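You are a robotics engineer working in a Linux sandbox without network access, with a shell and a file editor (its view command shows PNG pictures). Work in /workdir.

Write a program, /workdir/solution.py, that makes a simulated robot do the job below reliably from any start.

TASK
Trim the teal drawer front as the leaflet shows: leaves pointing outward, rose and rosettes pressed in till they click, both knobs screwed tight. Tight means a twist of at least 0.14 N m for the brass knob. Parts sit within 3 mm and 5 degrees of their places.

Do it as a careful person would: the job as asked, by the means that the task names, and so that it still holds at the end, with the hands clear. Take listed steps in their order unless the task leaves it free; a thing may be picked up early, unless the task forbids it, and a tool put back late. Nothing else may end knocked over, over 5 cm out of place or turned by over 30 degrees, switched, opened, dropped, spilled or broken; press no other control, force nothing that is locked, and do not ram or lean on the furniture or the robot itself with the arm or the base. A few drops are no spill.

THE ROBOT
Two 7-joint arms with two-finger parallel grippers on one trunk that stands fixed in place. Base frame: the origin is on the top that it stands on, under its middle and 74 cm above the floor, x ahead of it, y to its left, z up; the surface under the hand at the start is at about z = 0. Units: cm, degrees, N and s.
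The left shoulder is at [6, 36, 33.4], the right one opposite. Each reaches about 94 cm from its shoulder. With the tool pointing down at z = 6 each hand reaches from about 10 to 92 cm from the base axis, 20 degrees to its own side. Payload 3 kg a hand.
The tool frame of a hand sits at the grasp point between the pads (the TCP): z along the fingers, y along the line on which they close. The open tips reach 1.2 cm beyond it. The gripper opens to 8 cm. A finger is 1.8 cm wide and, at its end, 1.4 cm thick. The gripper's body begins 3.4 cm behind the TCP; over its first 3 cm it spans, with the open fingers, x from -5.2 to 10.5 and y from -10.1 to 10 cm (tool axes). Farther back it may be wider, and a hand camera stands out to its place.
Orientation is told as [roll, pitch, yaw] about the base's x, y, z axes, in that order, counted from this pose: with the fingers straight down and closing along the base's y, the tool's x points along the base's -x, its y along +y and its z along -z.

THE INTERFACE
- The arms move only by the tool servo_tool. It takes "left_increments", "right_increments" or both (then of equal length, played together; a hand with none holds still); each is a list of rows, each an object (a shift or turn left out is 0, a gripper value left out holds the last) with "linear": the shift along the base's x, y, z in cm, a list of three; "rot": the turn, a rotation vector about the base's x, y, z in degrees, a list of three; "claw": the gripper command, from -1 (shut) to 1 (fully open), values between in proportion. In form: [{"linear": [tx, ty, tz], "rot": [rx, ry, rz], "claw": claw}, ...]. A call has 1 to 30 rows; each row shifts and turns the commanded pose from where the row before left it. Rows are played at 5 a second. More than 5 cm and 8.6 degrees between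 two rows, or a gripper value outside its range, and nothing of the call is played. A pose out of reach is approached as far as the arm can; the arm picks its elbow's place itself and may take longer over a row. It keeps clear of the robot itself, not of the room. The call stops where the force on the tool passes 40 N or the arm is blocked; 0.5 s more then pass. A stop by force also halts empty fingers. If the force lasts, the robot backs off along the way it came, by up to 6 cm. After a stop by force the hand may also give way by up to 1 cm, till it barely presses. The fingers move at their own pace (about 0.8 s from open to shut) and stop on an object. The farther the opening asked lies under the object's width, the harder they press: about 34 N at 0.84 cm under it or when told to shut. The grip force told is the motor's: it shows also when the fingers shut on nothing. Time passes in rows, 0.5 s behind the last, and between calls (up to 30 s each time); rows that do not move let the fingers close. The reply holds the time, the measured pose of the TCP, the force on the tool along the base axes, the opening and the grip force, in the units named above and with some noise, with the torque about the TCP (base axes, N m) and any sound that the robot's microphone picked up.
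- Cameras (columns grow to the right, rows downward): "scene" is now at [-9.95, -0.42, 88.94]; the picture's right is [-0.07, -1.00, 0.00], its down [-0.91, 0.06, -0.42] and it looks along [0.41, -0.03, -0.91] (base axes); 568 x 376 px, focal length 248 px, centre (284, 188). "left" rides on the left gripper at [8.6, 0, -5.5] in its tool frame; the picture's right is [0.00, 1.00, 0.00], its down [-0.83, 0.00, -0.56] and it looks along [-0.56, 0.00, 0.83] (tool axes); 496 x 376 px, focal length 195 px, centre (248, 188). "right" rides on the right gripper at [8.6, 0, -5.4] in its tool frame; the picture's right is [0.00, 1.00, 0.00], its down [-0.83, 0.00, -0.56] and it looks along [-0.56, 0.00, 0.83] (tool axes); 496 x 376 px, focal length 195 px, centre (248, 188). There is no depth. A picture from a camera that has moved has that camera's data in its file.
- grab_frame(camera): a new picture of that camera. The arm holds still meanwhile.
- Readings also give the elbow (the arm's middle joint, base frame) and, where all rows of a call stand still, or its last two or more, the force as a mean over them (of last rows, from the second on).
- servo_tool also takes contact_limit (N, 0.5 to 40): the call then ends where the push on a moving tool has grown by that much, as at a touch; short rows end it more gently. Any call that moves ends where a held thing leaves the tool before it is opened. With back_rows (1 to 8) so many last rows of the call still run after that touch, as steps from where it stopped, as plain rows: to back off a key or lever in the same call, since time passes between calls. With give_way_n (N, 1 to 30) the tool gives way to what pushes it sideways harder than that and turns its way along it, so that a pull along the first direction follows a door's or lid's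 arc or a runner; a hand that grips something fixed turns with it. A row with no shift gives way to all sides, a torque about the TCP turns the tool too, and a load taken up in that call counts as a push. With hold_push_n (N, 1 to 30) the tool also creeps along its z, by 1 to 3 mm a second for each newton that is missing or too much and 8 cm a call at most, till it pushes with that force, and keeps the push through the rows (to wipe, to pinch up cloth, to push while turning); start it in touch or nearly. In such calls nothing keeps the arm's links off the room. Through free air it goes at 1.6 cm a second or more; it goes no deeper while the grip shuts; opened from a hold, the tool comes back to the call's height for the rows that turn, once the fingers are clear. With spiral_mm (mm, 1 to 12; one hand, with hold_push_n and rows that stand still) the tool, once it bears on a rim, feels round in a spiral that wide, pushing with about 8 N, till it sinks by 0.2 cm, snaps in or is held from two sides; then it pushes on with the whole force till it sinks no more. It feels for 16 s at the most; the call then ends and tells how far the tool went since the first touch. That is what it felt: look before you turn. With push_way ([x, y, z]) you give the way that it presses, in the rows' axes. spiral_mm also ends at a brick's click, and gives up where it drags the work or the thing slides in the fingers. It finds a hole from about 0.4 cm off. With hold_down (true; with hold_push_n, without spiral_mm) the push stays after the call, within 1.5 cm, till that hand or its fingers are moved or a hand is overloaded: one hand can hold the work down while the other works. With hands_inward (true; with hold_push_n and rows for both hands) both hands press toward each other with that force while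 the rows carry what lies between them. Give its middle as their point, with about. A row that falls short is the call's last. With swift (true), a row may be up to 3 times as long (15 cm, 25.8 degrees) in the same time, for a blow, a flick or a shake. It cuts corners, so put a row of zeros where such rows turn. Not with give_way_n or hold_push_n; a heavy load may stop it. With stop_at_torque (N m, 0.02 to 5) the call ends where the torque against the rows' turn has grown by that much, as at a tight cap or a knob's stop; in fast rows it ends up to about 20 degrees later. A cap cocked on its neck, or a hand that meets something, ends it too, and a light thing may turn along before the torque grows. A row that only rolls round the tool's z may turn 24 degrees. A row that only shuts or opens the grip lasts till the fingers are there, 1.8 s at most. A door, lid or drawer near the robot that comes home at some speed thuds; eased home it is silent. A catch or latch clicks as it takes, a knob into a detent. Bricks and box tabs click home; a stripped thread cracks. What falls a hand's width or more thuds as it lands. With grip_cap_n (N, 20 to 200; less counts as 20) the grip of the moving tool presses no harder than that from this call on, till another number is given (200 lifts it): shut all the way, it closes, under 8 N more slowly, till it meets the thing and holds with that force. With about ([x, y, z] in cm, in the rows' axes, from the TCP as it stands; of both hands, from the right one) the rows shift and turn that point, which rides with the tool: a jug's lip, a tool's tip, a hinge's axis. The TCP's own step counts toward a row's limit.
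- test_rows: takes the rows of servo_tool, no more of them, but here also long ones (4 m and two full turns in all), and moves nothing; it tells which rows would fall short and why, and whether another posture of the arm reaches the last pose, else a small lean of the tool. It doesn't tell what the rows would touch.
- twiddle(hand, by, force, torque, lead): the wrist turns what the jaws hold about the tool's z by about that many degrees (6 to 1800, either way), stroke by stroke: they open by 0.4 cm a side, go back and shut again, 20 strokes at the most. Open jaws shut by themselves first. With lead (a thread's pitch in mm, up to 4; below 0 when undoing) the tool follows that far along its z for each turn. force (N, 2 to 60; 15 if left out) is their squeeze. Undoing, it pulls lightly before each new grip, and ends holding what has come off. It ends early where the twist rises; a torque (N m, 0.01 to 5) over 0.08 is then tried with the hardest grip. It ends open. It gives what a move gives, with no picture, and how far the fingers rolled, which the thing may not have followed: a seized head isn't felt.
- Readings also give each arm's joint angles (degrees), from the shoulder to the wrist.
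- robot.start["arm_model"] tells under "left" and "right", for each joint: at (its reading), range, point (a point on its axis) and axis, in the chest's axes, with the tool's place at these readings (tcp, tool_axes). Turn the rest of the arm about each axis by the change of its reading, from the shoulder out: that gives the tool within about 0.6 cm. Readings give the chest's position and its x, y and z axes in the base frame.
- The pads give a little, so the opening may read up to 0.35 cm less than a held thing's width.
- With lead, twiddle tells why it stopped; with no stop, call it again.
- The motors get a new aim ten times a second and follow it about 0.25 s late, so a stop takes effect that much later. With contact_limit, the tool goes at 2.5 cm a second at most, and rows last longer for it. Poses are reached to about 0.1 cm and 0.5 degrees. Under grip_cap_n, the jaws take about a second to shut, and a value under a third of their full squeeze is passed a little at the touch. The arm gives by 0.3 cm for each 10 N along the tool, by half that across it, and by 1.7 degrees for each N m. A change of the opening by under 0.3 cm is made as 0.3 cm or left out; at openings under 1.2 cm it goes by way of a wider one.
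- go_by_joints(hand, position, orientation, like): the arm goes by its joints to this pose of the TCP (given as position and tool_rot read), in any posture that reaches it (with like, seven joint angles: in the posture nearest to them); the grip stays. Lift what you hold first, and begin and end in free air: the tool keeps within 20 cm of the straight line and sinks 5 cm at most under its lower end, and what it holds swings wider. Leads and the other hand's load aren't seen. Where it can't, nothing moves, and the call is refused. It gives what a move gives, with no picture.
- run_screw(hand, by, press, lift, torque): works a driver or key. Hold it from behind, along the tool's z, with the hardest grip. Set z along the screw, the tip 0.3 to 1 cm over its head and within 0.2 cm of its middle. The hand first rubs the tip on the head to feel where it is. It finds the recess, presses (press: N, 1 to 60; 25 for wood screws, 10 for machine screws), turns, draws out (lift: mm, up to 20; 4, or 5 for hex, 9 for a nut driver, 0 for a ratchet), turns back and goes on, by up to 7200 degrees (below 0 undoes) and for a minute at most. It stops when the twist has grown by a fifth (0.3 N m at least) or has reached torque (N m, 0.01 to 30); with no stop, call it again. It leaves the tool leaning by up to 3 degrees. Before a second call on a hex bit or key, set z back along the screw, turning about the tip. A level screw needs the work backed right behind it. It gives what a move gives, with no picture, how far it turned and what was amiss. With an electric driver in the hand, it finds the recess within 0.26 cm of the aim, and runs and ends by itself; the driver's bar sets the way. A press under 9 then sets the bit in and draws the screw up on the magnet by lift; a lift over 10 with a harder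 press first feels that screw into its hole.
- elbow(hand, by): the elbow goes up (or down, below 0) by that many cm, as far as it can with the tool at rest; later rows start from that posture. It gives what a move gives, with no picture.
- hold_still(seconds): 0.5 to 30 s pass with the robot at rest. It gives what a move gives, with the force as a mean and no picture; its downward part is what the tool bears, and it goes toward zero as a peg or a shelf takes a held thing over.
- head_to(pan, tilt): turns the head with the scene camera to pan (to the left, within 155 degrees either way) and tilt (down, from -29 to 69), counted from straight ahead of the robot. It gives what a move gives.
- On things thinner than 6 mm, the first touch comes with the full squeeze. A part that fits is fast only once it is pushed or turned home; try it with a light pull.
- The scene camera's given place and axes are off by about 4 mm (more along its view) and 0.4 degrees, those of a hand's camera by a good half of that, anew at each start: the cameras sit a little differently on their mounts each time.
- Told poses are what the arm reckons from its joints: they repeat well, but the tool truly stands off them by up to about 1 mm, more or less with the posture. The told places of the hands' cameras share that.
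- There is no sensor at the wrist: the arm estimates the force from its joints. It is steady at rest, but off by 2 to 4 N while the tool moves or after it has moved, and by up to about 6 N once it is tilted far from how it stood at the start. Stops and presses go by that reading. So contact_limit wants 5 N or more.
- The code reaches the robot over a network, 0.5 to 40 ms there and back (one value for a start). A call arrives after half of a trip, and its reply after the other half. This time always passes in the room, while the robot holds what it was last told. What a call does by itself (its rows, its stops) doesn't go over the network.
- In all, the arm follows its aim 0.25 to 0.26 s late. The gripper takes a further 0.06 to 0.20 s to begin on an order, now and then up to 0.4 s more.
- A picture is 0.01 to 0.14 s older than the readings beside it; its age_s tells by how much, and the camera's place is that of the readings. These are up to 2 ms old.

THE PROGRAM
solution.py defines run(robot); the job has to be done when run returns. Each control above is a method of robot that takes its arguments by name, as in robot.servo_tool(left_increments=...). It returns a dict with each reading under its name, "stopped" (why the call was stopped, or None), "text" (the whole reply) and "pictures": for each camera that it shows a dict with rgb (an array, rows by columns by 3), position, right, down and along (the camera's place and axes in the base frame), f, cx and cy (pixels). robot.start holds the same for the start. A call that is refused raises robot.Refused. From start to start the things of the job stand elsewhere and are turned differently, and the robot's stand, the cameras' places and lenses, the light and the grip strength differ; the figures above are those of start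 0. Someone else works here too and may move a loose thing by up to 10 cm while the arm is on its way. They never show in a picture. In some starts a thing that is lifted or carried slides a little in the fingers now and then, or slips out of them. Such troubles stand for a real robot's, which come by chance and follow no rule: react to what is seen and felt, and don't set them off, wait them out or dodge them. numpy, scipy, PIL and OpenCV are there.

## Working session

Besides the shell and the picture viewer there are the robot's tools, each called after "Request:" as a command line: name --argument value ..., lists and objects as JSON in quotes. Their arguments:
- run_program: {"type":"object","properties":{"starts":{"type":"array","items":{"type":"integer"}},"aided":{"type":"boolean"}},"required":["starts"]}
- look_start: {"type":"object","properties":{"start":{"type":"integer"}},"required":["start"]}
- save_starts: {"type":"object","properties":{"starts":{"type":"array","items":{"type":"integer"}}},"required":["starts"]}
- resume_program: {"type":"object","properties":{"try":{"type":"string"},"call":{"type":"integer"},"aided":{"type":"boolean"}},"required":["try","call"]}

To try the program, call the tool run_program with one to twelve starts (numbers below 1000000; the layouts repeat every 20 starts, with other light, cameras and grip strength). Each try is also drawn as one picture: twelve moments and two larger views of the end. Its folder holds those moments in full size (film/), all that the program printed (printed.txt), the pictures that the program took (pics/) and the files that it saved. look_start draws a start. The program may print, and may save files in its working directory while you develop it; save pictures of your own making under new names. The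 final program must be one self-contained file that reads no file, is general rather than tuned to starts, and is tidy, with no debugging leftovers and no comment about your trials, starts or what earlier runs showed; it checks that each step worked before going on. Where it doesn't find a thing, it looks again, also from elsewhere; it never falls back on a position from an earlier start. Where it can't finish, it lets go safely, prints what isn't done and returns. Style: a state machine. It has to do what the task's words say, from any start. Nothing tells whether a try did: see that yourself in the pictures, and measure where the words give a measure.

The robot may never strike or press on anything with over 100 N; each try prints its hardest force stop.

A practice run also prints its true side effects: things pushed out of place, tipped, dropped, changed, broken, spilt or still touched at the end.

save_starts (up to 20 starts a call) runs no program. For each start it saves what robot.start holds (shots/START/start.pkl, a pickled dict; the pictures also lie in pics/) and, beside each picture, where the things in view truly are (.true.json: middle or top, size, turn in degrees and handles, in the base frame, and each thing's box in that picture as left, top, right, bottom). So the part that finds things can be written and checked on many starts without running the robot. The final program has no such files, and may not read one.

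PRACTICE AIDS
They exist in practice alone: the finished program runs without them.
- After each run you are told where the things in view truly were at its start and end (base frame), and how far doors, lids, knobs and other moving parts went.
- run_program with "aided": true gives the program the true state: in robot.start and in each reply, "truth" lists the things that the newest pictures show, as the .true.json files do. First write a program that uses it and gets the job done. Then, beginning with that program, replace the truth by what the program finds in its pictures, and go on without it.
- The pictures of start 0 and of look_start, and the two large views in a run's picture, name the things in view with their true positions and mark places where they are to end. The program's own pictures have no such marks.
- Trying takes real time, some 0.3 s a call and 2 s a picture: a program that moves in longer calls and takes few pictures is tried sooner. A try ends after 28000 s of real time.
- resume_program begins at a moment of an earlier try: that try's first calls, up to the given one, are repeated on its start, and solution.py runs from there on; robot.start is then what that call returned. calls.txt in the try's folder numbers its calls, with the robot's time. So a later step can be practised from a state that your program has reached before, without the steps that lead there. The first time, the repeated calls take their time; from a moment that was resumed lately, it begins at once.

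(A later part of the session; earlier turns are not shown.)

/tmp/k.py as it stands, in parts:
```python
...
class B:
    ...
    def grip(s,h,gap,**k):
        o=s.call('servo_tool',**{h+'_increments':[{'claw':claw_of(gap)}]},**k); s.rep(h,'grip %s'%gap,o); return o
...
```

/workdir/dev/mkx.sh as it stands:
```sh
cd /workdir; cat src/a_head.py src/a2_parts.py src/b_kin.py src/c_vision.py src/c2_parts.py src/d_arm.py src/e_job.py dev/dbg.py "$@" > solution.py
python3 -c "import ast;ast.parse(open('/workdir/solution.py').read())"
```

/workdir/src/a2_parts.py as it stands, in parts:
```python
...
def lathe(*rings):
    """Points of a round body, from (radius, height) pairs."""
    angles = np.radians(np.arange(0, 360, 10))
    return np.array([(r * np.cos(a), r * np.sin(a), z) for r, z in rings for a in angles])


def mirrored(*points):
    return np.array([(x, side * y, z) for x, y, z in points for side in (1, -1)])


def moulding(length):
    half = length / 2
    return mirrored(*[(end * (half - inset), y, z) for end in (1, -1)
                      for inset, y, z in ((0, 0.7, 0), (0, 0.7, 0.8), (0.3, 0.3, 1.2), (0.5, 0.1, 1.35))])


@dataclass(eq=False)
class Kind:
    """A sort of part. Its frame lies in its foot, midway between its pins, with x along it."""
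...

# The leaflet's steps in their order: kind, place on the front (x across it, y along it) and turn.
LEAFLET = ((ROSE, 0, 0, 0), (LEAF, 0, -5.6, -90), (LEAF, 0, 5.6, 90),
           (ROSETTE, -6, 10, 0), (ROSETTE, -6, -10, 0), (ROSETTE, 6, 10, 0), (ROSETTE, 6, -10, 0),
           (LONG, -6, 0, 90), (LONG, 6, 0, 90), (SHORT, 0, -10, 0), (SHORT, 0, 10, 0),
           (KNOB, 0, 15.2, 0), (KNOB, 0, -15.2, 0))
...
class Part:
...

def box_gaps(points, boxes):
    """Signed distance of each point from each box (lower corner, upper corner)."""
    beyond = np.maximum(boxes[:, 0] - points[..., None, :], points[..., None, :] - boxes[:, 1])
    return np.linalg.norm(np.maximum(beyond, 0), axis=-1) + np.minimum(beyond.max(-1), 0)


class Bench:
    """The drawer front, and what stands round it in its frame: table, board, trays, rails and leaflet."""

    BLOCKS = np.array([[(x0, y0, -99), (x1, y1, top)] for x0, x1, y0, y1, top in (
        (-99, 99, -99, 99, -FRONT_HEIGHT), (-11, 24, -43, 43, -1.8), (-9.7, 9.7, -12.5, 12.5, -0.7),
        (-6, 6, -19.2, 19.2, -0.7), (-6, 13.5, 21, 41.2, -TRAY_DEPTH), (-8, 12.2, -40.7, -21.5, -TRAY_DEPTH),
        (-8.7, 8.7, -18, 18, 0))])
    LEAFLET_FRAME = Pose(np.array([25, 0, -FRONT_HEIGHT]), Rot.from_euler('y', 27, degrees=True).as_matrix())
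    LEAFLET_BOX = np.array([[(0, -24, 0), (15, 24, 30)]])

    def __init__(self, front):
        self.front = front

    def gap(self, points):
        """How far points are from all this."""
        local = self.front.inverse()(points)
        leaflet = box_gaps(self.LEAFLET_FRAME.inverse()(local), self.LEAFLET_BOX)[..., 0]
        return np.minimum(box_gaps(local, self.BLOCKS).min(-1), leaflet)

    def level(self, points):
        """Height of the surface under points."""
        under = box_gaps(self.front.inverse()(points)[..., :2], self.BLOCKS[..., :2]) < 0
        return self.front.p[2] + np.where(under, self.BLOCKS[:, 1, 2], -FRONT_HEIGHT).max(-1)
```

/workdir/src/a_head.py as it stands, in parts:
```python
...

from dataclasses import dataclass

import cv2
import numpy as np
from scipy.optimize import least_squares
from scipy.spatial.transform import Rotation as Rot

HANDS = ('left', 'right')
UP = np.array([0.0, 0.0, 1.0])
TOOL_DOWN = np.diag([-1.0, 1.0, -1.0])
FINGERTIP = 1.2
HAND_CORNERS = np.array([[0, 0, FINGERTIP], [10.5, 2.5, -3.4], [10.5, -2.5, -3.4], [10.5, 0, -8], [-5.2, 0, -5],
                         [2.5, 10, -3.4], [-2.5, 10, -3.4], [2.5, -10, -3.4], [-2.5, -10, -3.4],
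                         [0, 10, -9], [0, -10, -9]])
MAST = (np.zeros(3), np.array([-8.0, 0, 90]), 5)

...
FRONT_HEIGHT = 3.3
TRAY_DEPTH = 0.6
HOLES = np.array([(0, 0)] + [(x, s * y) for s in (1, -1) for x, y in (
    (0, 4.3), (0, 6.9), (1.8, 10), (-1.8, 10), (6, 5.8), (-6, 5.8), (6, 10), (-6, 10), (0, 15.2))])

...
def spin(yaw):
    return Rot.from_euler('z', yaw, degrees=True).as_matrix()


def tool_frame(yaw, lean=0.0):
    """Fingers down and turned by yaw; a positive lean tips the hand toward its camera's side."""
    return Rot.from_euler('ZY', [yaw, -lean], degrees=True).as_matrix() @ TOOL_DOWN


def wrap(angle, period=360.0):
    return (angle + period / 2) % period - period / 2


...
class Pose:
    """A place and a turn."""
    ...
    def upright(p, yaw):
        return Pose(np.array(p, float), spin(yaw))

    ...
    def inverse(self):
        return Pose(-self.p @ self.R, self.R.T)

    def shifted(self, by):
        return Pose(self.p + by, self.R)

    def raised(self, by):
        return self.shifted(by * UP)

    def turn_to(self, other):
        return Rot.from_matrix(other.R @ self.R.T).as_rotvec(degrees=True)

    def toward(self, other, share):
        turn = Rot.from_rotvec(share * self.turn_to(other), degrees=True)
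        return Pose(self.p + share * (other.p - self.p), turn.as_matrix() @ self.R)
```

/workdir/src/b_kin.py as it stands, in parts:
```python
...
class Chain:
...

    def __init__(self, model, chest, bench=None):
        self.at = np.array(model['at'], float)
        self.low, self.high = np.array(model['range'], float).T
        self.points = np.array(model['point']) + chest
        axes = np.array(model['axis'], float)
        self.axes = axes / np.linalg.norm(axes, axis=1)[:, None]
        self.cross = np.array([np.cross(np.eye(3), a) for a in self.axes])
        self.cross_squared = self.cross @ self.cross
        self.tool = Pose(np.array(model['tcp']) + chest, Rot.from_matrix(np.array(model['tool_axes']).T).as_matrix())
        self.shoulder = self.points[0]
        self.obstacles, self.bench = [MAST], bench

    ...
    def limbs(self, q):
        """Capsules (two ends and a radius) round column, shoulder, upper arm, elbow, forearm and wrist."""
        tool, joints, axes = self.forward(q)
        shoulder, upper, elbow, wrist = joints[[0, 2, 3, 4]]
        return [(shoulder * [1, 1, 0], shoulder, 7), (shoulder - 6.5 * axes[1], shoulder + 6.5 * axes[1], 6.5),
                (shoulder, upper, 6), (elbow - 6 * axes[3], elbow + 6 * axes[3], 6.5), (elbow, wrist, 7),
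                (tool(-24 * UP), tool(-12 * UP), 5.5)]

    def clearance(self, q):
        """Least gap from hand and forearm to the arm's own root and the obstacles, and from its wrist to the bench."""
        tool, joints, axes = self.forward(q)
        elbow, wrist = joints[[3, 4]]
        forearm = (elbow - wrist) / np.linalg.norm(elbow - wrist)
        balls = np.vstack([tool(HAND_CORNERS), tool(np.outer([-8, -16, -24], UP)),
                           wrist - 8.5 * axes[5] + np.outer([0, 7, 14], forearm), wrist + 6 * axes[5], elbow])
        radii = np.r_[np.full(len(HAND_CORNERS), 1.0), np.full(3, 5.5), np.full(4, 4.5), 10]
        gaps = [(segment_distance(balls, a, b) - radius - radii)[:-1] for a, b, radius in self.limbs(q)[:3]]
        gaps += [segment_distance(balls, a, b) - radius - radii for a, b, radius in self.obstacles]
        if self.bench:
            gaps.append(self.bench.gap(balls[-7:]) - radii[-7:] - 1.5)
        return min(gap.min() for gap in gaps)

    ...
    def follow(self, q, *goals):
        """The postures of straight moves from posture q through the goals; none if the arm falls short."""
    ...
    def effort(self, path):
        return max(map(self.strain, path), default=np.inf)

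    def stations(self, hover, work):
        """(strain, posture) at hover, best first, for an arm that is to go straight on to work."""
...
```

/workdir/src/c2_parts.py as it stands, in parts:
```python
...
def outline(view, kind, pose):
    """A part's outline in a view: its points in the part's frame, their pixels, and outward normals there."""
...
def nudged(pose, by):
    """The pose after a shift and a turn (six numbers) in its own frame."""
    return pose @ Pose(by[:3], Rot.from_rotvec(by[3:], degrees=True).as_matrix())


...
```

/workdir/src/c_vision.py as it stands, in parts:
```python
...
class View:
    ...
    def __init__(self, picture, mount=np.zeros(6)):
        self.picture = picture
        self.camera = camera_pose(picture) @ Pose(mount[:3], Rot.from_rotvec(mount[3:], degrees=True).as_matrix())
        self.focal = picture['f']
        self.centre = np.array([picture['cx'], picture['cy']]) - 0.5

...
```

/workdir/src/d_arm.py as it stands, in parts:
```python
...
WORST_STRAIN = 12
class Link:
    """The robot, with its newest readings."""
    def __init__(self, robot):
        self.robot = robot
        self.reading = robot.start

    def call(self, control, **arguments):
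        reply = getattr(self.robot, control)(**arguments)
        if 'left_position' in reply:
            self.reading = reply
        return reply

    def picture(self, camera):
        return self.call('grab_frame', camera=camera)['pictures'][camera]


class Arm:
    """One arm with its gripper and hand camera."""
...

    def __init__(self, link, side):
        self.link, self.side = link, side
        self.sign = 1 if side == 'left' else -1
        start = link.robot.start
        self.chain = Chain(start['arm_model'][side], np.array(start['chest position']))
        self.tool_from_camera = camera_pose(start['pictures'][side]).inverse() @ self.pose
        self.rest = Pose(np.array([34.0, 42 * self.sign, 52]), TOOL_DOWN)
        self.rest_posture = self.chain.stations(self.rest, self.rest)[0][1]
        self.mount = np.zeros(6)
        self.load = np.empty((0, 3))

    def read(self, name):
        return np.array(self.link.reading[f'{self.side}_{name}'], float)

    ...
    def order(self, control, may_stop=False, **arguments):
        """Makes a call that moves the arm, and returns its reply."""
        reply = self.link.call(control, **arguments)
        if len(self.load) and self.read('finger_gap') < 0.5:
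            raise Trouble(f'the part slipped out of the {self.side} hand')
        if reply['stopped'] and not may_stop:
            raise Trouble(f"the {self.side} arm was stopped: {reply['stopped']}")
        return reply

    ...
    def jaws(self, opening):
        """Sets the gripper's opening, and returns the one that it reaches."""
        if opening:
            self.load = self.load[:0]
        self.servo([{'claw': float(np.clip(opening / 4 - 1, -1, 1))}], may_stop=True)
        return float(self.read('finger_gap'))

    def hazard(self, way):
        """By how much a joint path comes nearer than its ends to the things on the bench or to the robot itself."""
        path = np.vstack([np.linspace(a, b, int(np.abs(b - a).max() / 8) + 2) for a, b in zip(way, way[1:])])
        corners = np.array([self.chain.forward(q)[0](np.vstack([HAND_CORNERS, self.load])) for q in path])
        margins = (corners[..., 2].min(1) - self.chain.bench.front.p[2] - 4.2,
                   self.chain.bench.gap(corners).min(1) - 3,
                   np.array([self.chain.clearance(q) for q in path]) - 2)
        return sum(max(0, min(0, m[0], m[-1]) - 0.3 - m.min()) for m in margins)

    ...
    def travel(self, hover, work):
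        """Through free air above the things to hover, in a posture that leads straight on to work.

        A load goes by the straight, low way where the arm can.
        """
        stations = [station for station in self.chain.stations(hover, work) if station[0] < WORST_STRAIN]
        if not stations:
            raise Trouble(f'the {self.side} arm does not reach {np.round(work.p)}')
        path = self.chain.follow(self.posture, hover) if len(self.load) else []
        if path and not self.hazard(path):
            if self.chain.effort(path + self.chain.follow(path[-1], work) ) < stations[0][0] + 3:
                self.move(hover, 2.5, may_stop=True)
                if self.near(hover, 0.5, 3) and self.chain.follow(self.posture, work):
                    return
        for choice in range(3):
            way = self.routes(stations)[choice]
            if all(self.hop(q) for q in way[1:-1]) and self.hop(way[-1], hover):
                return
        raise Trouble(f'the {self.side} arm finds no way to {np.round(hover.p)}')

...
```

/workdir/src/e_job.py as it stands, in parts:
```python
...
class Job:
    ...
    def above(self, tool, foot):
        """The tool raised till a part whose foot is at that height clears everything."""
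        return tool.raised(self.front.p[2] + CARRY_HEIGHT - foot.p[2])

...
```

```bash
cd /workdir && cp -r src src_v2 && python3 - <<'E'
import re
s=open('src/a_head.py').read()
s=s.replace('''from dataclasses import dataclass

import cv2
import numpy as np
from scipy.optimize import least_squares
''','''import heapq
from dataclasses import dataclass
from itertools import islice, product

import cv2
import numpy as np
from scipy.optimize import least_squares
from scipy.spatial import ConvexHull
''')
a=s.index('HAND_CORNERS'); b=s.index('MAST =')
s=s[:a]+'''HAND_CORNERS = np.array([(0, 0, FINGERTIP), (10.6, 1.2, -5.2), (10.6, -1.2, -5.2), (10.6, 0, -8), (-5.3, 0, -4.4),
                         *product((1.9, -1.9), (10.1, -10.1), (-3.4, -11.5)), (0, -8, -18)])
'''+s[b:]
s=s.replace('''def tool_frame(yaw, lean=0.0):
    """Fingers down and turned by yaw; a positive lean tips the hand toward its camera's side."""
    return Rot.from_euler('ZY', [yaw, -lean], degrees=True).as_matrix() @ TOOL_DOWN
''','''def turned(rotation_vector):
    return Rot.from_rotvec(rotation_vector, degrees=True).as_matrix()


def tool_frame(yaw, lean=0.0, roll=0.0):
    """Fingers down and turned by yaw; a positive lean tips the hand toward its camera's side."""
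    return Rot.from_euler('ZXY', [yaw, roll, -lean], degrees=True).as_matrix() @ TOOL_DOWN


def unit(vector):
    return vector / np.linalg.norm(vector, axis=-1, keepdims=True)
''')
s=s.replace('''        turn = Rot.from_rotvec(share * self.turn_to(other), degrees=True)
        return Pose(self.p + share * (other.p - self.p), turn.as_matrix() @ self.R)
''','''        return Pose(self.p + share * (other.p - self.p), turned(share * self.turn_to(other)) @ self.R)

    def backed(self, by):
        return self.shifted(-by * self.R[:, 2])
''')
s=s.replace('''MAST = (np''','''MAST = (np''').replace('''TRAY_DEPTH = 0.6
''','''TRAY_DEPTH = 0.6
CARRY_HEIGHT = 4.3
''')
open('src/a_head.py','w').write(s)

s=open('src/a2_parts.py').read()
a=s.index('@dataclass(eq=False)\nclass Kind'); b=s.index("# The leaflet's steps")
s=s[:a]+'''def sample_surface(piece, density):
    """Points spread over a convex body, and the outward normals there."""
    hull = ConvexHull(piece)
    a, b, c = np.moveaxis(piece[hull.simplices], 1, 0)
    areas = np.cumsum(np.linalg.norm(np.cross(b - a, c - a), axis=1)) / 2
    faces = np.searchsorted(areas, np.arange(0.5 / density, areas[-1], 1 / density))
    u, v = (np.arange(len(faces))[:, None] * step % 1 for step in (0.7549, 0.5698))
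    return a[faces] + np.sqrt(u) * ((1 - v) * (b - a)[faces] + v * (c - a)[faces]), hull.equations[faces, :3]


@dataclass(eq=False)
class Kind:
    """A sort of part. Its frame lies in its foot, midway between its pins, with x along it."""
    name: str
    pieces: tuple
    height: float
    fixing: str
    pins: tuple = (0,)
    grips: tuple = (0,)
    waist: float = 0.45
    pin_length: float = 0.8

    def __post_init__(self):
        self.body = np.vstack(self.pieces)
        self.length, self.width, _ = np.ptp(self.body, axis=0)
        self.round = len(self.pins) == 1
        self.pin_roots = np.outer(self.pins, [1.0, 0, 0])
        pins = [root + lathe((0.25, 0), (0.25, -self.pin_length))[::6] for root in self.pin_roots]
        self.shell = np.vstack([self.body, *pins] + [sample_surface(piece, 4)[0] for piece in self.pieces])
        self.corners = self.shell[ConvexHull(self.shell).vertices]

    def pinches(self):
        """Where jaws can hold it: (point between them, line on which they close, width)."""
        x, y, z = np.eye(3)
        lines = [spin(yaw) @ y for yaw in range(0, 180, 30)] if self.round else [y]
        found = [(along * x + self.waist * z, line, self.width) for along in self.grips for line in lines]
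        if self is LEAF:
            found.append((-0.25 * x + self.waist * z, x, self.length))
        elif not self.round:
            found += [(along * x + self.height / 2 * z, z, self.height) for along in (0, 3.5, -3.5)]
        return found


LEAF_RIM = ((2.2, 0.12), (1.0, 0.6), (-0.4, 1.1), (-0.9, 1.15), (-2.7, 0.5))
LEAF_BODY = mirrored(*[(x, y, z) for x, y in LEAF_RIM for z in (0, 0.75)], (1, 0.4, 1.05), (-1.4, 0.6, 1.1))
LEAF = Kind('leaf', (LEAF_BODY,), 1.2, 'set', (-1.3, 1.3), (-0.7,))
LONG = Kind('long moulding', (moulding(16),), 1.4, 'set', (-5.8, 5.8), (0, 2, -2, 4, -4))
SHORT = Kind('short moulding', (moulding(8),), 1.4, 'set', (-1.8, 1.8), (0, 1.9, -1.9, 3, -3))
ROSE = Kind('rose', (lathe((2.3, 0), (2.3, 0.8), (2.05, 1.7), (1.2, 2.45)),), 2.6, 'click')
ROSETTE = Kind('rosette', (lathe((1.5, 0), (1.5, 0.8), (1.25, 1.4), (0.7, 1.8)),), 1.9, 'click')
KNOB = Kind('knob', (lathe((1.1, 0), (1.1, 0.15), (0.4, 0.8)), lathe((1.5, 1.9), (1.5, 2.9), (0.9, 3.2))),
            3.3, 'screw', waist=2.4, pin_length=0.9)
CAST_KINDS = (LEAF, LONG, SHORT, ROSE, ROSETTE)

'''+s[b:]
s=s.replace('''    def level(self, points):''','''    def above(self, tool, load):
        """The tool raised till it and its load, given as points in its frame, clear all parts."""
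        return tool.raised(self.front.p[2] + CARRY_HEIGHT - tool(np.vstack([HAND_CORNERS, load]))[:, 2].min())

    def level(self, points):''')
s=s.replace('''def box_gaps(''','''def boxes(*spans):
    """Lower and upper corners, from the ranges of x, y and z."""
    return np.array(spans, float).reshape(-1, 3, 2).transpose(0, 2, 1)


def box_gaps(''').replace('''def box_gaps(points, boxes):
    """Signed distance of each point from each box (lower corner, upper corner)."""
    beyond = np.maximum(boxes[:, 0] - points[..., None, :], points[..., None, :] - boxes[:, 1])''','''def box_gaps(points, corners):
    """Signed distance of each point from each box."""
    beyond = np.maximum(corners[:, 0] - points[..., None, :], points[..., None, :] - corners[:, 1])''')
a=s.index('    BLOCKS = '); b=s.index('    LEAFLET_FRAME')
s=s[:a]+'''    BLOCKS = boxes((-99, 99, -99, 99, -99, -FRONT_HEIGHT), (-11, 24, -43, 43, -99, -1.8),
                   (-6, 13.5, 21, 41.2, -99, -TRAY_DEPTH), (-8, 12.2, -40.7, -21.5, -99, -TRAY_DEPTH),
                   (-9.7, 9.7, -12.5, 12.5, -99, -0.7), (-6, 6, -19.2, 19.2, -99, -0.7), (-8.7, 8.7, -18, 18, -99, 0))
'''+s[b:]
s=s.replace("Rot.from_euler('y', 27, degrees=True).as_matrix()","turned([0, 27, 0])").replace("np.array([[(0, -24, 0), (15, 24, 30)]])","boxes((0, 15, -24, 24, 0, 30))")
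s=s.replace('''    def __init__(self, front):
        self.front = front
''','''    def __init__(self):
        self.front = Pose.upright((28, 0, FRONT_HEIGHT), 0)
''')
open('src/a2_parts.py','w').write(s)

s=open('src/b_kin.py').read()
s=s.replace("def __init__(self, model, chest, bench=None):","def __init__(self, model, chest, bench):")
s=s.replace('''        if self.bench:
            gaps.append(self.bench.gap(balls[-7:]) - radii[-7:] - 1.5)
''','''        gaps.append(self.bench.gap(balls[-7:]) - radii[-7:] - 1.5)
''')
s=s.replace('''        axes = np.array(model['axis'], float)
        self.axes = axes / np.linalg.norm(axes, axis=1)[:, None]
''','''        self.axes = unit(np.array(model['axis'], float))
''').replace("(elbow - wrist) / np.linalg.norm(elbow - wrist)","unit(elbow - wrist)")
open('src/b_kin.py','w').write(s)

s=open('src/c_vision.py').read()
s=s.replace("Pose(mount[:3], Rot.from_rotvec(mount[3:], degrees=True).as_matrix())","Pose(mount[:3], turned(mount[3:]))")
open('src/c_vision.py','w').write(s)
s=open('src/c2_parts.py').read()
s=s.replace("Pose(by[:3], Rot.from_rotvec(by[3:], degrees=True).as_matrix())","Pose(by[:3], turned(by[3:]))")
open('src/c2_parts.py','w').write(s)

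s=open('src/d_arm.py').read()
s=s.replace('''        self.reading = robot.start

''','''        self.reading = robot.start
        self.snaps = 0

''').replace('''            self.reading = reply
        return reply
''','''            self.reading = reply
        self.snaps += 'snap' in reply['text'].partition('heard')[2].split('\\n')[0]
        return reply
''')
s=s.replace("def __init__(self, link, side):\n        self.link, self.side = link, side","def __init__(self, link, side, bench):\n        self.link, self.side, self.bench = link, side, bench")
s=s.replace("np.array(start['chest position']))","np.array(start['chest position']), bench)")
s=s.replace("self.chain.bench.","self.bench.").replace("- 4.2,","- CARRY_HEIGHT,")
s=s.replace('''        if len(self.load) and self.read('finger_gap') < 0.5:
''','''        if len(self.load) and (self.read('finger_gap') < 0.5 or 'left the tool' in (reply['stopped'] or '')):
            self.load = self.load[:0]
''')
s=s.replace("self.chain.follow(path[-1], work) ) <","self.chain.follow(path[-1], work)) <")
open('src/d_arm.py','w').write(s)
E
cat > src/d2_plan.py <<'E'
# ---------------------------------------------------------------- planning

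JAW_ROOM = 1.3
HAND_BODY = boxes((-1.9, 1.9, -10.1, 10.1, -7, -3.4), (-2.6, 2.6, -10.1, 10.1, -11.5, -7),
                  (-5.3, -2, -1.7, 1.7, -8.1, -4.4), (7.5, 10.6, -1.2, 1.2, -8, -5.2), (2, 8, -0.6, 0.6, -9.8, -7),
                  (-4.6, 4.6, -9.3, 4.6, -20, -11))
PAD_SPOTS = np.array([(x, 0, z) for x in (0, 0.5, -0.5) for z in (0.2, 0.55, 0.9, 1.05, 1.2)])
PAD_COSTS = 0.4 * PAD_SPOTS[:, 2] + 0.5 * np.abs(PAD_SPOTS[:, 0]) + 3 * np.maximum(PAD_SPOTS[:, 2] - 0.9, 0)
MEETING_PLACE = np.array([40.0, 0, 22])


def hand_boxes(width):
    """The room that the hand needs to close on something this wide, in the tool's frame and with margins."""
    inner, opened = width / 2 + 0.3, (width + JAW_ROOM) / 2
    finger = boxes((-1.15, 1.15, inner, opened + 1.65, -0.8, FINGERTIP + 0.14),
                   (-1.35, 1.35, inner + 0.3, opened + 3, -3.4, -0.6))
    return np.vstack([finger, np.sort(finger * [1, -1, 1], axis=1), HAND_BODY + [[-0.6], [0.6]]])


def lattice(corners):
    """Points that fill boxes, closely along the boxes' short sides."""
    return np.vstack([list(product(*[np.linspace(a, b, int((b - a) / 2) + 3) for a, b in box.T])) for box in corners])


def ranked(options, limit=25):
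    """(cost, result) of the options, cheapest first.

    An option is a generator that yields the terms of its cost, the quick ones first, and returns its result.
    """
    heap = [(0.0, 0, number, option) for number, option in enumerate(options)]
    while heap:
        cost, depth, number, option = heapq.heappop(heap)
        try:
            cost += next(option)
        except StopIteration as end:
            yield cost, end.value
        else:
            if cost < limit:
                heapq.heappush(heap, (cost, depth - 1, number, option))


@dataclass
class Hold:
    """How an arm holds a part: the tool's pose in the part's frame, and the width between the jaws."""
    arm: Arm
    grip: Pose
    width: float

    def load(self, kind):
        return self.grip.inverse()(kind.corners)

    def hover(self, kind, pose):
        return self.arm.bench.above(pose @ self.grip, self.load(kind))


@dataclass
class Plan:
    """How a part gets from its start to a berth, maybe handed over to a second hold at a meeting pose."""
    part: Part
    start: Pose
    hold: Hold
    berth: Pose = None
    second: Hold = None
    meeting: Pose = None


class Planner:
    """Chooses arms, holds and berths among the parts that lie about, leaving out the holds that have failed."""

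    def __init__(self, arms, parts, failures):
        self.arms, self.parts, self.failures = arms, parts, failures
        self.bench = arms[0].bench
        self.hands, self.known = {}, {}

    def hand(self, width):
        if width not in self.hands:
            self.hands[width] = hand_boxes(width), lattice(hand_boxes(width))
        return self.hands[width]

    def holds(self, kind, pose, arms, leans):
        """(cost, hold, the part's pose once the jaws have squared it) for a part that lies so."""
        for (middle, line, width), side in product(kind.pinches(), (1, -1)):
            x, y, z = pose.R @ line * side
            yaw, roll = np.degrees([np.arctan2(-x, y), np.arcsin(np.clip(z, -1, 1))])
            excess = roll - np.clip(roll, -12, 12)
            squared = turned(-excess * spin(yaw)[:, 0]) @ pose.R
            start = Pose(pose(middle) - squared @ middle, squared)
            for lean, arm in product(leans, arms) if abs(excess) < 35 else ():
                cost = 0.05 * (abs(lean) + abs(roll)) + (excess / 10) ** 2 + 0.25 * abs(middle[0]) + (line[0] == 1)
                yield cost, Hold(arm, Pose(middle, pose.R.T @ tool_frame(yaw, lean, roll)), width), start

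    def crowding(self, part, pose, hold):
        """By how much the hand comes too near the bench or the parts, for each spot of the pads on the part."""
        tool = pose @ hold.grip
        corners, filling = self.hand(hold.width)
        clutter = [other.pose(other.kind.shell) for other in self.parts if other is not part]
        clutter = tool.inverse()(np.vstack(clutter + [pose(part.kind.shell)]))
        clutter = clutter[np.linalg.norm(clutter, axis=1) < 14]
        clutter = clutter[box_gaps(clutter, corners).min(1) < 1.3]
        filling = filling[self.bench.gap(tool(filling)) < 1.3]
        gaps = (box_gaps(clutter + PAD_SPOTS[:, None], corners).min((1, 2), initial=0),
                self.bench.gap(tool(filling - PAD_SPOTS[:, None])).min(1, initial=0))
        return -np.minimum(*gaps)

    def fitted(self, part, hold, *poses):
        """(cost, hold) with the best spot of the pads on the part, for a hand that has to fit at these poses."""
        costs = PAD_COSTS + 15 * sum(self.crowding(part, pose, hold) for pose in poses)
        return costs.min(), Hold(hold.arm, hold.grip.shifted(-hold.grip.R @ PAD_SPOTS[costs.argmin()]), hold.width)

    def station(self, arm, hover, work):
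        """(cost, posture) of the best posture at hover that leads on to work."""
        key = arm.side, *np.round(np.r_[work.p / 0.7, 20 * work.R.ravel()])
        if key not in self.known:
            strain, posture = next(iter(arm.chain.stations(hover, work)), (np.inf, None))
            self.known[key] = max(0, strain - 1) if strain < WORST_STRAIN else np.inf, posture
        failed = sum(arm is other and np.linalg.norm(work.p - tool.p) < 1.5 and np.linalg.norm(work.turn_to(tool)) < 20
                     for other, tool in self.failures)
        return self.known[key][0] + 3 * failed, self.known[key][1]

    def standing(self, kind, hold, pose):
        return self.station(hold.arm, hold.hover(kind, pose), pose @ hold.grip)

    def carrying(self, cost, part, start, hold, berth):
        yield cost + 0.05 * np.degrees(np.arccos(np.clip(-(berth @ hold.grip).R[2, 2], -1, 1)))
        cost, hold = self.fitted(part, hold, start, berth)
        yield cost
        cost, posture = self.standing(part.kind, hold, start)
        yield cost
        yield self.standing(part.kind, hold, berth)[0]
        path = hold.arm.chain.follow(posture, hold.hover(part.kind, berth), berth @ hold.grip)
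        yield np.clip(hold.arm.chain.effort(path) - cost - 2, 0, 1.5)
        return Plan(part, start, hold, berth)

    def direct(self, parts, berths, arms, leans):
        """(cost, plan) for one arm to take one of the parts to one of the berths, best first."""
        return ranked(self.carrying(cost, part, start, hold, berth) for part in parts
                      for cost, hold, start in self.holds(part.kind, part.pose, arms, leans) for berth in berths)

    def picking(self, cost, part, start, hold):
        yield cost
        cost, hold = self.fitted(part, hold, start)
        yield cost
        yield self.standing(part.kind, hold, start)[0]
        return Plan(part, start, hold)

    def clash(self, first, second):
        """By how much two hands on one part get in each other's way, also while one of them comes or goes."""
        worst = 0
        for a, b in ((first, second), (second, first)):
            for back in (0, 1.5, 3):
                gaps = box_gaps((a.grip.inverse() @ b.grip.backed(back))(self.hand(b.width)[1]), self.hand(a.width)[0])
                worst = max(worst, -gaps.min())
        return worst

    def meeting(self, first, second, roll):
        """The option of meeting with the hands side by side and the part turned by roll about the line between them."""
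        a, b = first.grip.R, second.grip.R
        across = unit(a[:, 2] - b[:, 2])
        down = a[:, 2] + b[:, 2] - 0.2 * a[:, 0]
        down = unit(down - (down @ across) * across)
        way = np.array([0, -first.arm.sign, 0])
        turn = turned([0, roll, 0]) @ np.array([way, -UP, np.cross(way, -UP)]).T @ [across, down, np.cross(across, down)]
        pose = Pose(MEETING_PLACE, turn)
        yield abs(roll) / 90
        for hold in (first, second):
            yield self.station(hold.arm, (pose @ hold.grip).backed(7), pose @ hold.grip)[0]
        return pose

    def receiving(self, cost, plan, hold, berth):
        yield cost
        cost, hold = self.fitted(plan.part, hold, berth)
        yield cost
        yield 20 * self.clash(plan.hold, hold)
        yield self.standing(plan.part.kind, hold, berth)[0]
        meetings = ranked(self.meeting(plan.hold, hold, roll) for roll in (0, 30, -30, 70, -70, 120, -120, 180))
        cost, meeting = next(meetings, (np.inf, None))
        yield cost
        return Plan(plan.part, plan.start, plan.hold, berth, hold, meeting)

    def relayed(self, part, berths, leans):
        """(cost, plan) for one arm to pick a part up as it lies, and the other to take it over and set it upright."""
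        holds = self.holds(part.kind, part.pose, self.arms, leans)
        for first_cost, plan in islice(ranked(self.picking(cost, part, start, hold) for cost, hold, start in holds), 16):
            other = [arm for arm in self.arms if arm is not plan.hold.arm]
            options = (self.receiving(cost, plan, hold, berth) for berth in berths
                       for cost, hold, _ in self.holds(part.kind, berth, other, (0, 15, -15)))
            for cost, plan in islice(ranked(options, 10), 1):
                yield first_cost + cost, plan


E
cat > dev/lib.py <<'E'
import pickle,glob,time,sys,os
for _f in ('a_head','a2_parts','b_kin','c_vision','c2_parts','c3_lying','d_arm','d2_plan'):
    if os.path.exists(f'/workdir/src/{_f}.py'): exec(compile(open(f'/workdir/src/{_f}.py').read(),f'/workdir/src/{_f}.py','exec'))
def PK(f): return pickle.load(open(f,'rb'))
def PIC(f): return list(PK(f)['pictures'].values())[0]
SLOTS={LEAF:[(9.6,28.5),(9.6,23.5)],LONG:[(2.5,38.5),(2.5,33.5)],SHORT:[(-1.5,28.5),(-1.5,23.5)],ROSE:[(2,-31)],ROSETTE:[(-5.5,-24),(-5.5,-31),(-5.5,-38),(2,-24)],KNOB:[(9.5,-24),(9.5,-31)]}
def overlay(v,kind,pose,size=300,margin=1.25):
    pts,px,n=outline(v,kind,pose); c=(px.max(0)+px.min(0))/2; r=max(np.ptp(px,axis=0).max()/2*margin+4,20); s=size/2/r
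    M=np.array([[-s,0,size/2+s*c[0]],[0,-s,size/2+s*c[1]]])
    im=cv2.warpAffine(np.clip((v.picture['rgb'][...,::-1]/255.)**.75*255,0,255).astype(np.uint8),M,(size,size),flags=cv2.INTER_CUBIC)
    for p in px@M[:,:2].T+M[:,2]: cv2.circle(im,(int(p[0]+.5),int(p[1]+.5)),1,(0,0,255),-1)
    return im
def sheet(ims,cols,out='v/a.png'):
    ims=list(ims)
    while len(ims)%cols: ims.append(ims[0]*0)
    cv2.imwrite(out,np.vstack([np.hstack(ims[i:i+cols]) for i in range(0,len(ims),cols)]))
KINDS=CAST_KINDS+(KNOB,)
class _R:
    def __init__(s,n): s.start=PK(f'/workdir/shots/{n}/start.pkl')
def rig(n=0,xy=(26,-2.5)):
    b=Bench(); b.front=Pose.upright((*xy,3.3),0); l=Link(_R(n)); A=[Arm(l,s,b) for s in HANDS]
    for a,o in (A,A[::-1]): a.chain.obstacles=[MAST]+o.chain.limbs(o.rest_posture)
    return b,A
def lean_of(R): return round(float(np.degrees(np.arcsin(-R[2,0]))))
E
cat > dev/p1.py <<'E'
exec(open('/workdir/dev/lib.py').read())
for xy in [(26,-7.5),(26,7.5),(31,-7.5),(31,7.5)][int(sys.argv[1])::2]:
    b,A=rig(0,xy); print(xy)
    stock=[Part(k,b.front@Pose.upright((x,y,-.6),0)) for k in SLOTS for x,y in SLOTS[k]]; done=[]
    for k,x,y,yaw in LEAFLET:
        t=time.time(); seat=b.front@Pose.upright((x,y,0),yaw)
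        P=Planner(A,stock+done,[])
        berths=[seat@Pose.upright((0,0,0),t_) for t_ in ((0,180) if k in (LONG,SHORT) else (0,))]
        arms=[a for a in A if k is not KNOB or a.sign*y<0]
        c,p=next(P.direct([s for s in stock if s.kind is k],berths,arms,(0,8,15,-8,-15,25,-25)),(None,None))
        if p is None: print(k.name,'NONE'); continue
        print('  %-15s %.1f %s'%(k.name,c,p.hold.arm.side),p.part.pose.p[:2],p.hold.grip.p.round(2),'yaw',round(wrap((p.start@p.hold.grip).yaw+180)),'lean',lean_of(p.hold.grip.R),'n',len(P.known),'%.1fs'%(time.time()-t))
        stock.remove(p.part); done.append(Part(k,seat))
E
(OMP_NUM_THREADS=1 python3 dev/p1.py 0 > /tmp/o0 2>&1 & OMP_NUM_THREADS=1 python3 dev/p1.py 1 > /tmp/o1 2>&1; wait; cat /tmp/o0 /tmp/o1)
```

```text
(26, -7.5)
  rose            1.4 left [ 28.  -38.5] [0.   0.   1.35] yaw -60 lean 0 n 25 2.7s
  leaf            0.6 left [35.6 16. ] [-0.7   0.    1.35] yaw 0 lean 0 n 11 0.8s
  leaf            0.5 right [35.6 21. ] [-0.7   0.    1.35] yaw 0 lean 0 n 3 0.3s
  rosette         0.4 left [ 28.  -31.5] [0.   0.   1.35] yaw 0 lean 0 n 74 5.9s
  rosette         2.1 left [ 20.5 -31.5] [0.   0.   1.35] yaw -150 lean 0 n 217 18.3s
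  rosette         4.3 right [ 20.5 -45.5] [ 0.13 -0.07  1.49] yaw 150 lean 8 n 343 26.6s
  rosette         5.0 right [ 20.5 -38.5] [-0.11  0.18  1.59] yaw 120 lean 15 n 169 14.0s
  long moulding   1.5 right [28.5 31. ] [4.   0.   1.35] yaw 0 lean 0 n 60 6.0s
  long moulding   0.4 right [28.5 26. ] [0.   0.   1.35] yaw 0 lean 0 n 3 0.3s
  short moulding  2.4 right [24.5 21. ] [1.9  0.   1.35] yaw 0 lean 0 n 88 10.4s
  short moulding  0.8 right [24.5 16. ] [1.9  0.   1.35] yaw 0 lean 0 n 3 0.8s
  knob            1.0 right [ 35.5 -31.5] [0.03 0.   2.6 ] yaw 0 lean -8 n 88 7.0s
  knob            0.9 left [ 35.5 -38.5] [0.   0.03 2.6 ] yaw -90 lean 8 n 18 1.6s
(31, -7.5)
  rose            0.5 left [ 33.  -38.5] [0.   0.   1.35] yaw -30 lean 0 n 37 2.6s
  leaf            0.5 left [40.6 21. ] [-0.7   0.    1.35] yaw 0 lean 0 n 2 0.2s
  leaf            0.5 right [40.6 16. ] [-0.7   0.    1.35] yaw 0 lean 0 n 4 0.3s
  rosette         0.4 left [ 33.  -31.5] [0.   0.   1.35] yaw 0 lean 0 n 74 5.3s
  rosette         0.6 left [ 25.5 -31.5] [0.   0.   1.35] yaw -120 lean 0 n 73 5.2s
  rosette         2.9 left [ 25.5 -38.5] [0.13 0.07 1.49] yaw -150 lean 8 n 264 20.1s
  rosette         2.1 right [ 25.5 -45.5] [-0.   -0.15  1.49] yaw 90 lean 8 n 82 5.7s
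  long moulding   0.7 right [33.5 31. ] [0.   0.   1.35] yaw 0 lean 0 n 12 1.3s
  long moulding   0.4 right [33.5 26. ] [0.   0.   1.35] yaw 0 lean 0 n 3 0.3s
  short moulding  1.4 right [29.5 16. ] [-1.9   0.    1.35] yaw 0 lean 0 n 48 4.9s
  short moulding  0.8 right [29.5 21. ] [1.9  0.   1.35] yaw 0 lean 0 n 3 0.8s
  knob            0.2 right [ 40.5 -31.5] [0.  0.  2.6] yaw 120 lean 0 n 25 1.6s
  knob            0.9 left [ 40.5 -38.5] [-0.01  0.02  2.6 ] yaw -60 lean 8 n 30 1.8s
(26, 7.5)
  rose            0.5 left [ 28.  -23.5] [0.   0.   1.35] yaw -120 lean 0 n 35 2.0s
  leaf            0.5 right [35.6 36. ] [-0.7   0.    1.35] yaw -180 lean 0 n 6 0.4s
  leaf            0.5 right [35.6 31. ] [-0.7   0.    1.35] yaw 0 lean 0 n 3 0.2s
  rosette         1.9 right [ 28.  -16.5] [0.13 0.07 1.49] yaw 30 lean -8 n 343 26.3s
  rosette         0.4 left [ 20.5 -16.5] [0.   0.   1.35] yaw 0 lean 0 n 2 0.9s
  rosette         1.3 left [ 20.5 -23.5] [0.   0.   1.35] yaw -30 lean 0 n 58 5.0s
  rosette         1.6 left [ 20.5 -30.5] [0.   0.   1.35] yaw -120 lean 0 n 25 2.8s
  long moulding   2.1 right [28.5 41. ] [-2.    0.    1.35] yaw -180 lean 0 n 67 8.5s
  long moulding   2.2 left [28.5 46. ] [0.   0.   1.35] yaw -180 lean 0 n 54 5.3s
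  short moulding  0.8 right [24.5 31. ] [1.9  0.   1.35] yaw 0 lean 0 n 11 2.2s
  short moulding  0.9 right [24.5 36. ] [1.9  0.   1.35] yaw -180 lean 0 n 9 1.2s
  knob            0.1 right [ 35.5 -16.5] [0.  0.  2.6] yaw -120 lean 0 n 7 0.6s
  knob            0.1 left [ 35.5 -23.5] [0.  0.  2.6] yaw 0 lean 0 n 2 0.2s
(31, 7.5)
  rose            0.4 left [ 33.  -23.5] [0.   0.   1.35] yaw 0 lean 0 n 2 0.5s
  leaf            0.5 right [40.6 31. ] [-0.7   0.    1.35] yaw -180 lean 0 n 10 0.8s
  leaf            0.8 right [40.6 36. ] [-0.7   0.    1.35] yaw -180 lean 0 n 5 0.4s
  rosette         0.4 right [ 33.  -16.5] [0.   0.   1.35] yaw -120 lean 0 n 96 6.5s
  rosette         0.4 left [ 25.5 -16.5] [0.   0.   1.35] yaw 0 lean 0 n 2 0.8s
  rosette         0.4 left [ 25.5 -23.5] [0.   0.   1.35] yaw 0 lean 0 n 2 0.6s
  rosette         0.4 left [ 25.5 -30.5] [0.   0.   1.35] yaw -150 lean 0 n 25 1.8s
  long moulding   2.2 left [33.5 41. ] [0.   0.   1.35] yaw -180 lean 0 n 102 11.1s
  long moulding   2.0 left [33.5 46. ] [0.   0.   1.35] yaw -180 lean 0 n 38 4.0s
  short moulding  0.8 right [29.5 36. ] [1.9  0.   1.35] yaw 0 lean 0 n 3 1.6s
  short moulding  0.8 right [29.5 31. ] [1.9  0.   1.35] yaw 0 lean 0 n 3 0.8s
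  knob            0.1 right [ 40.5 -16.5] [0.  0.  2.6] yaw 0 lean 0 n 2 0.3s
  knob            0.1 left [ 40.5 -23.5] [0.  0.  2.6] yaw 0 lean 0 n 2 0.2s
```

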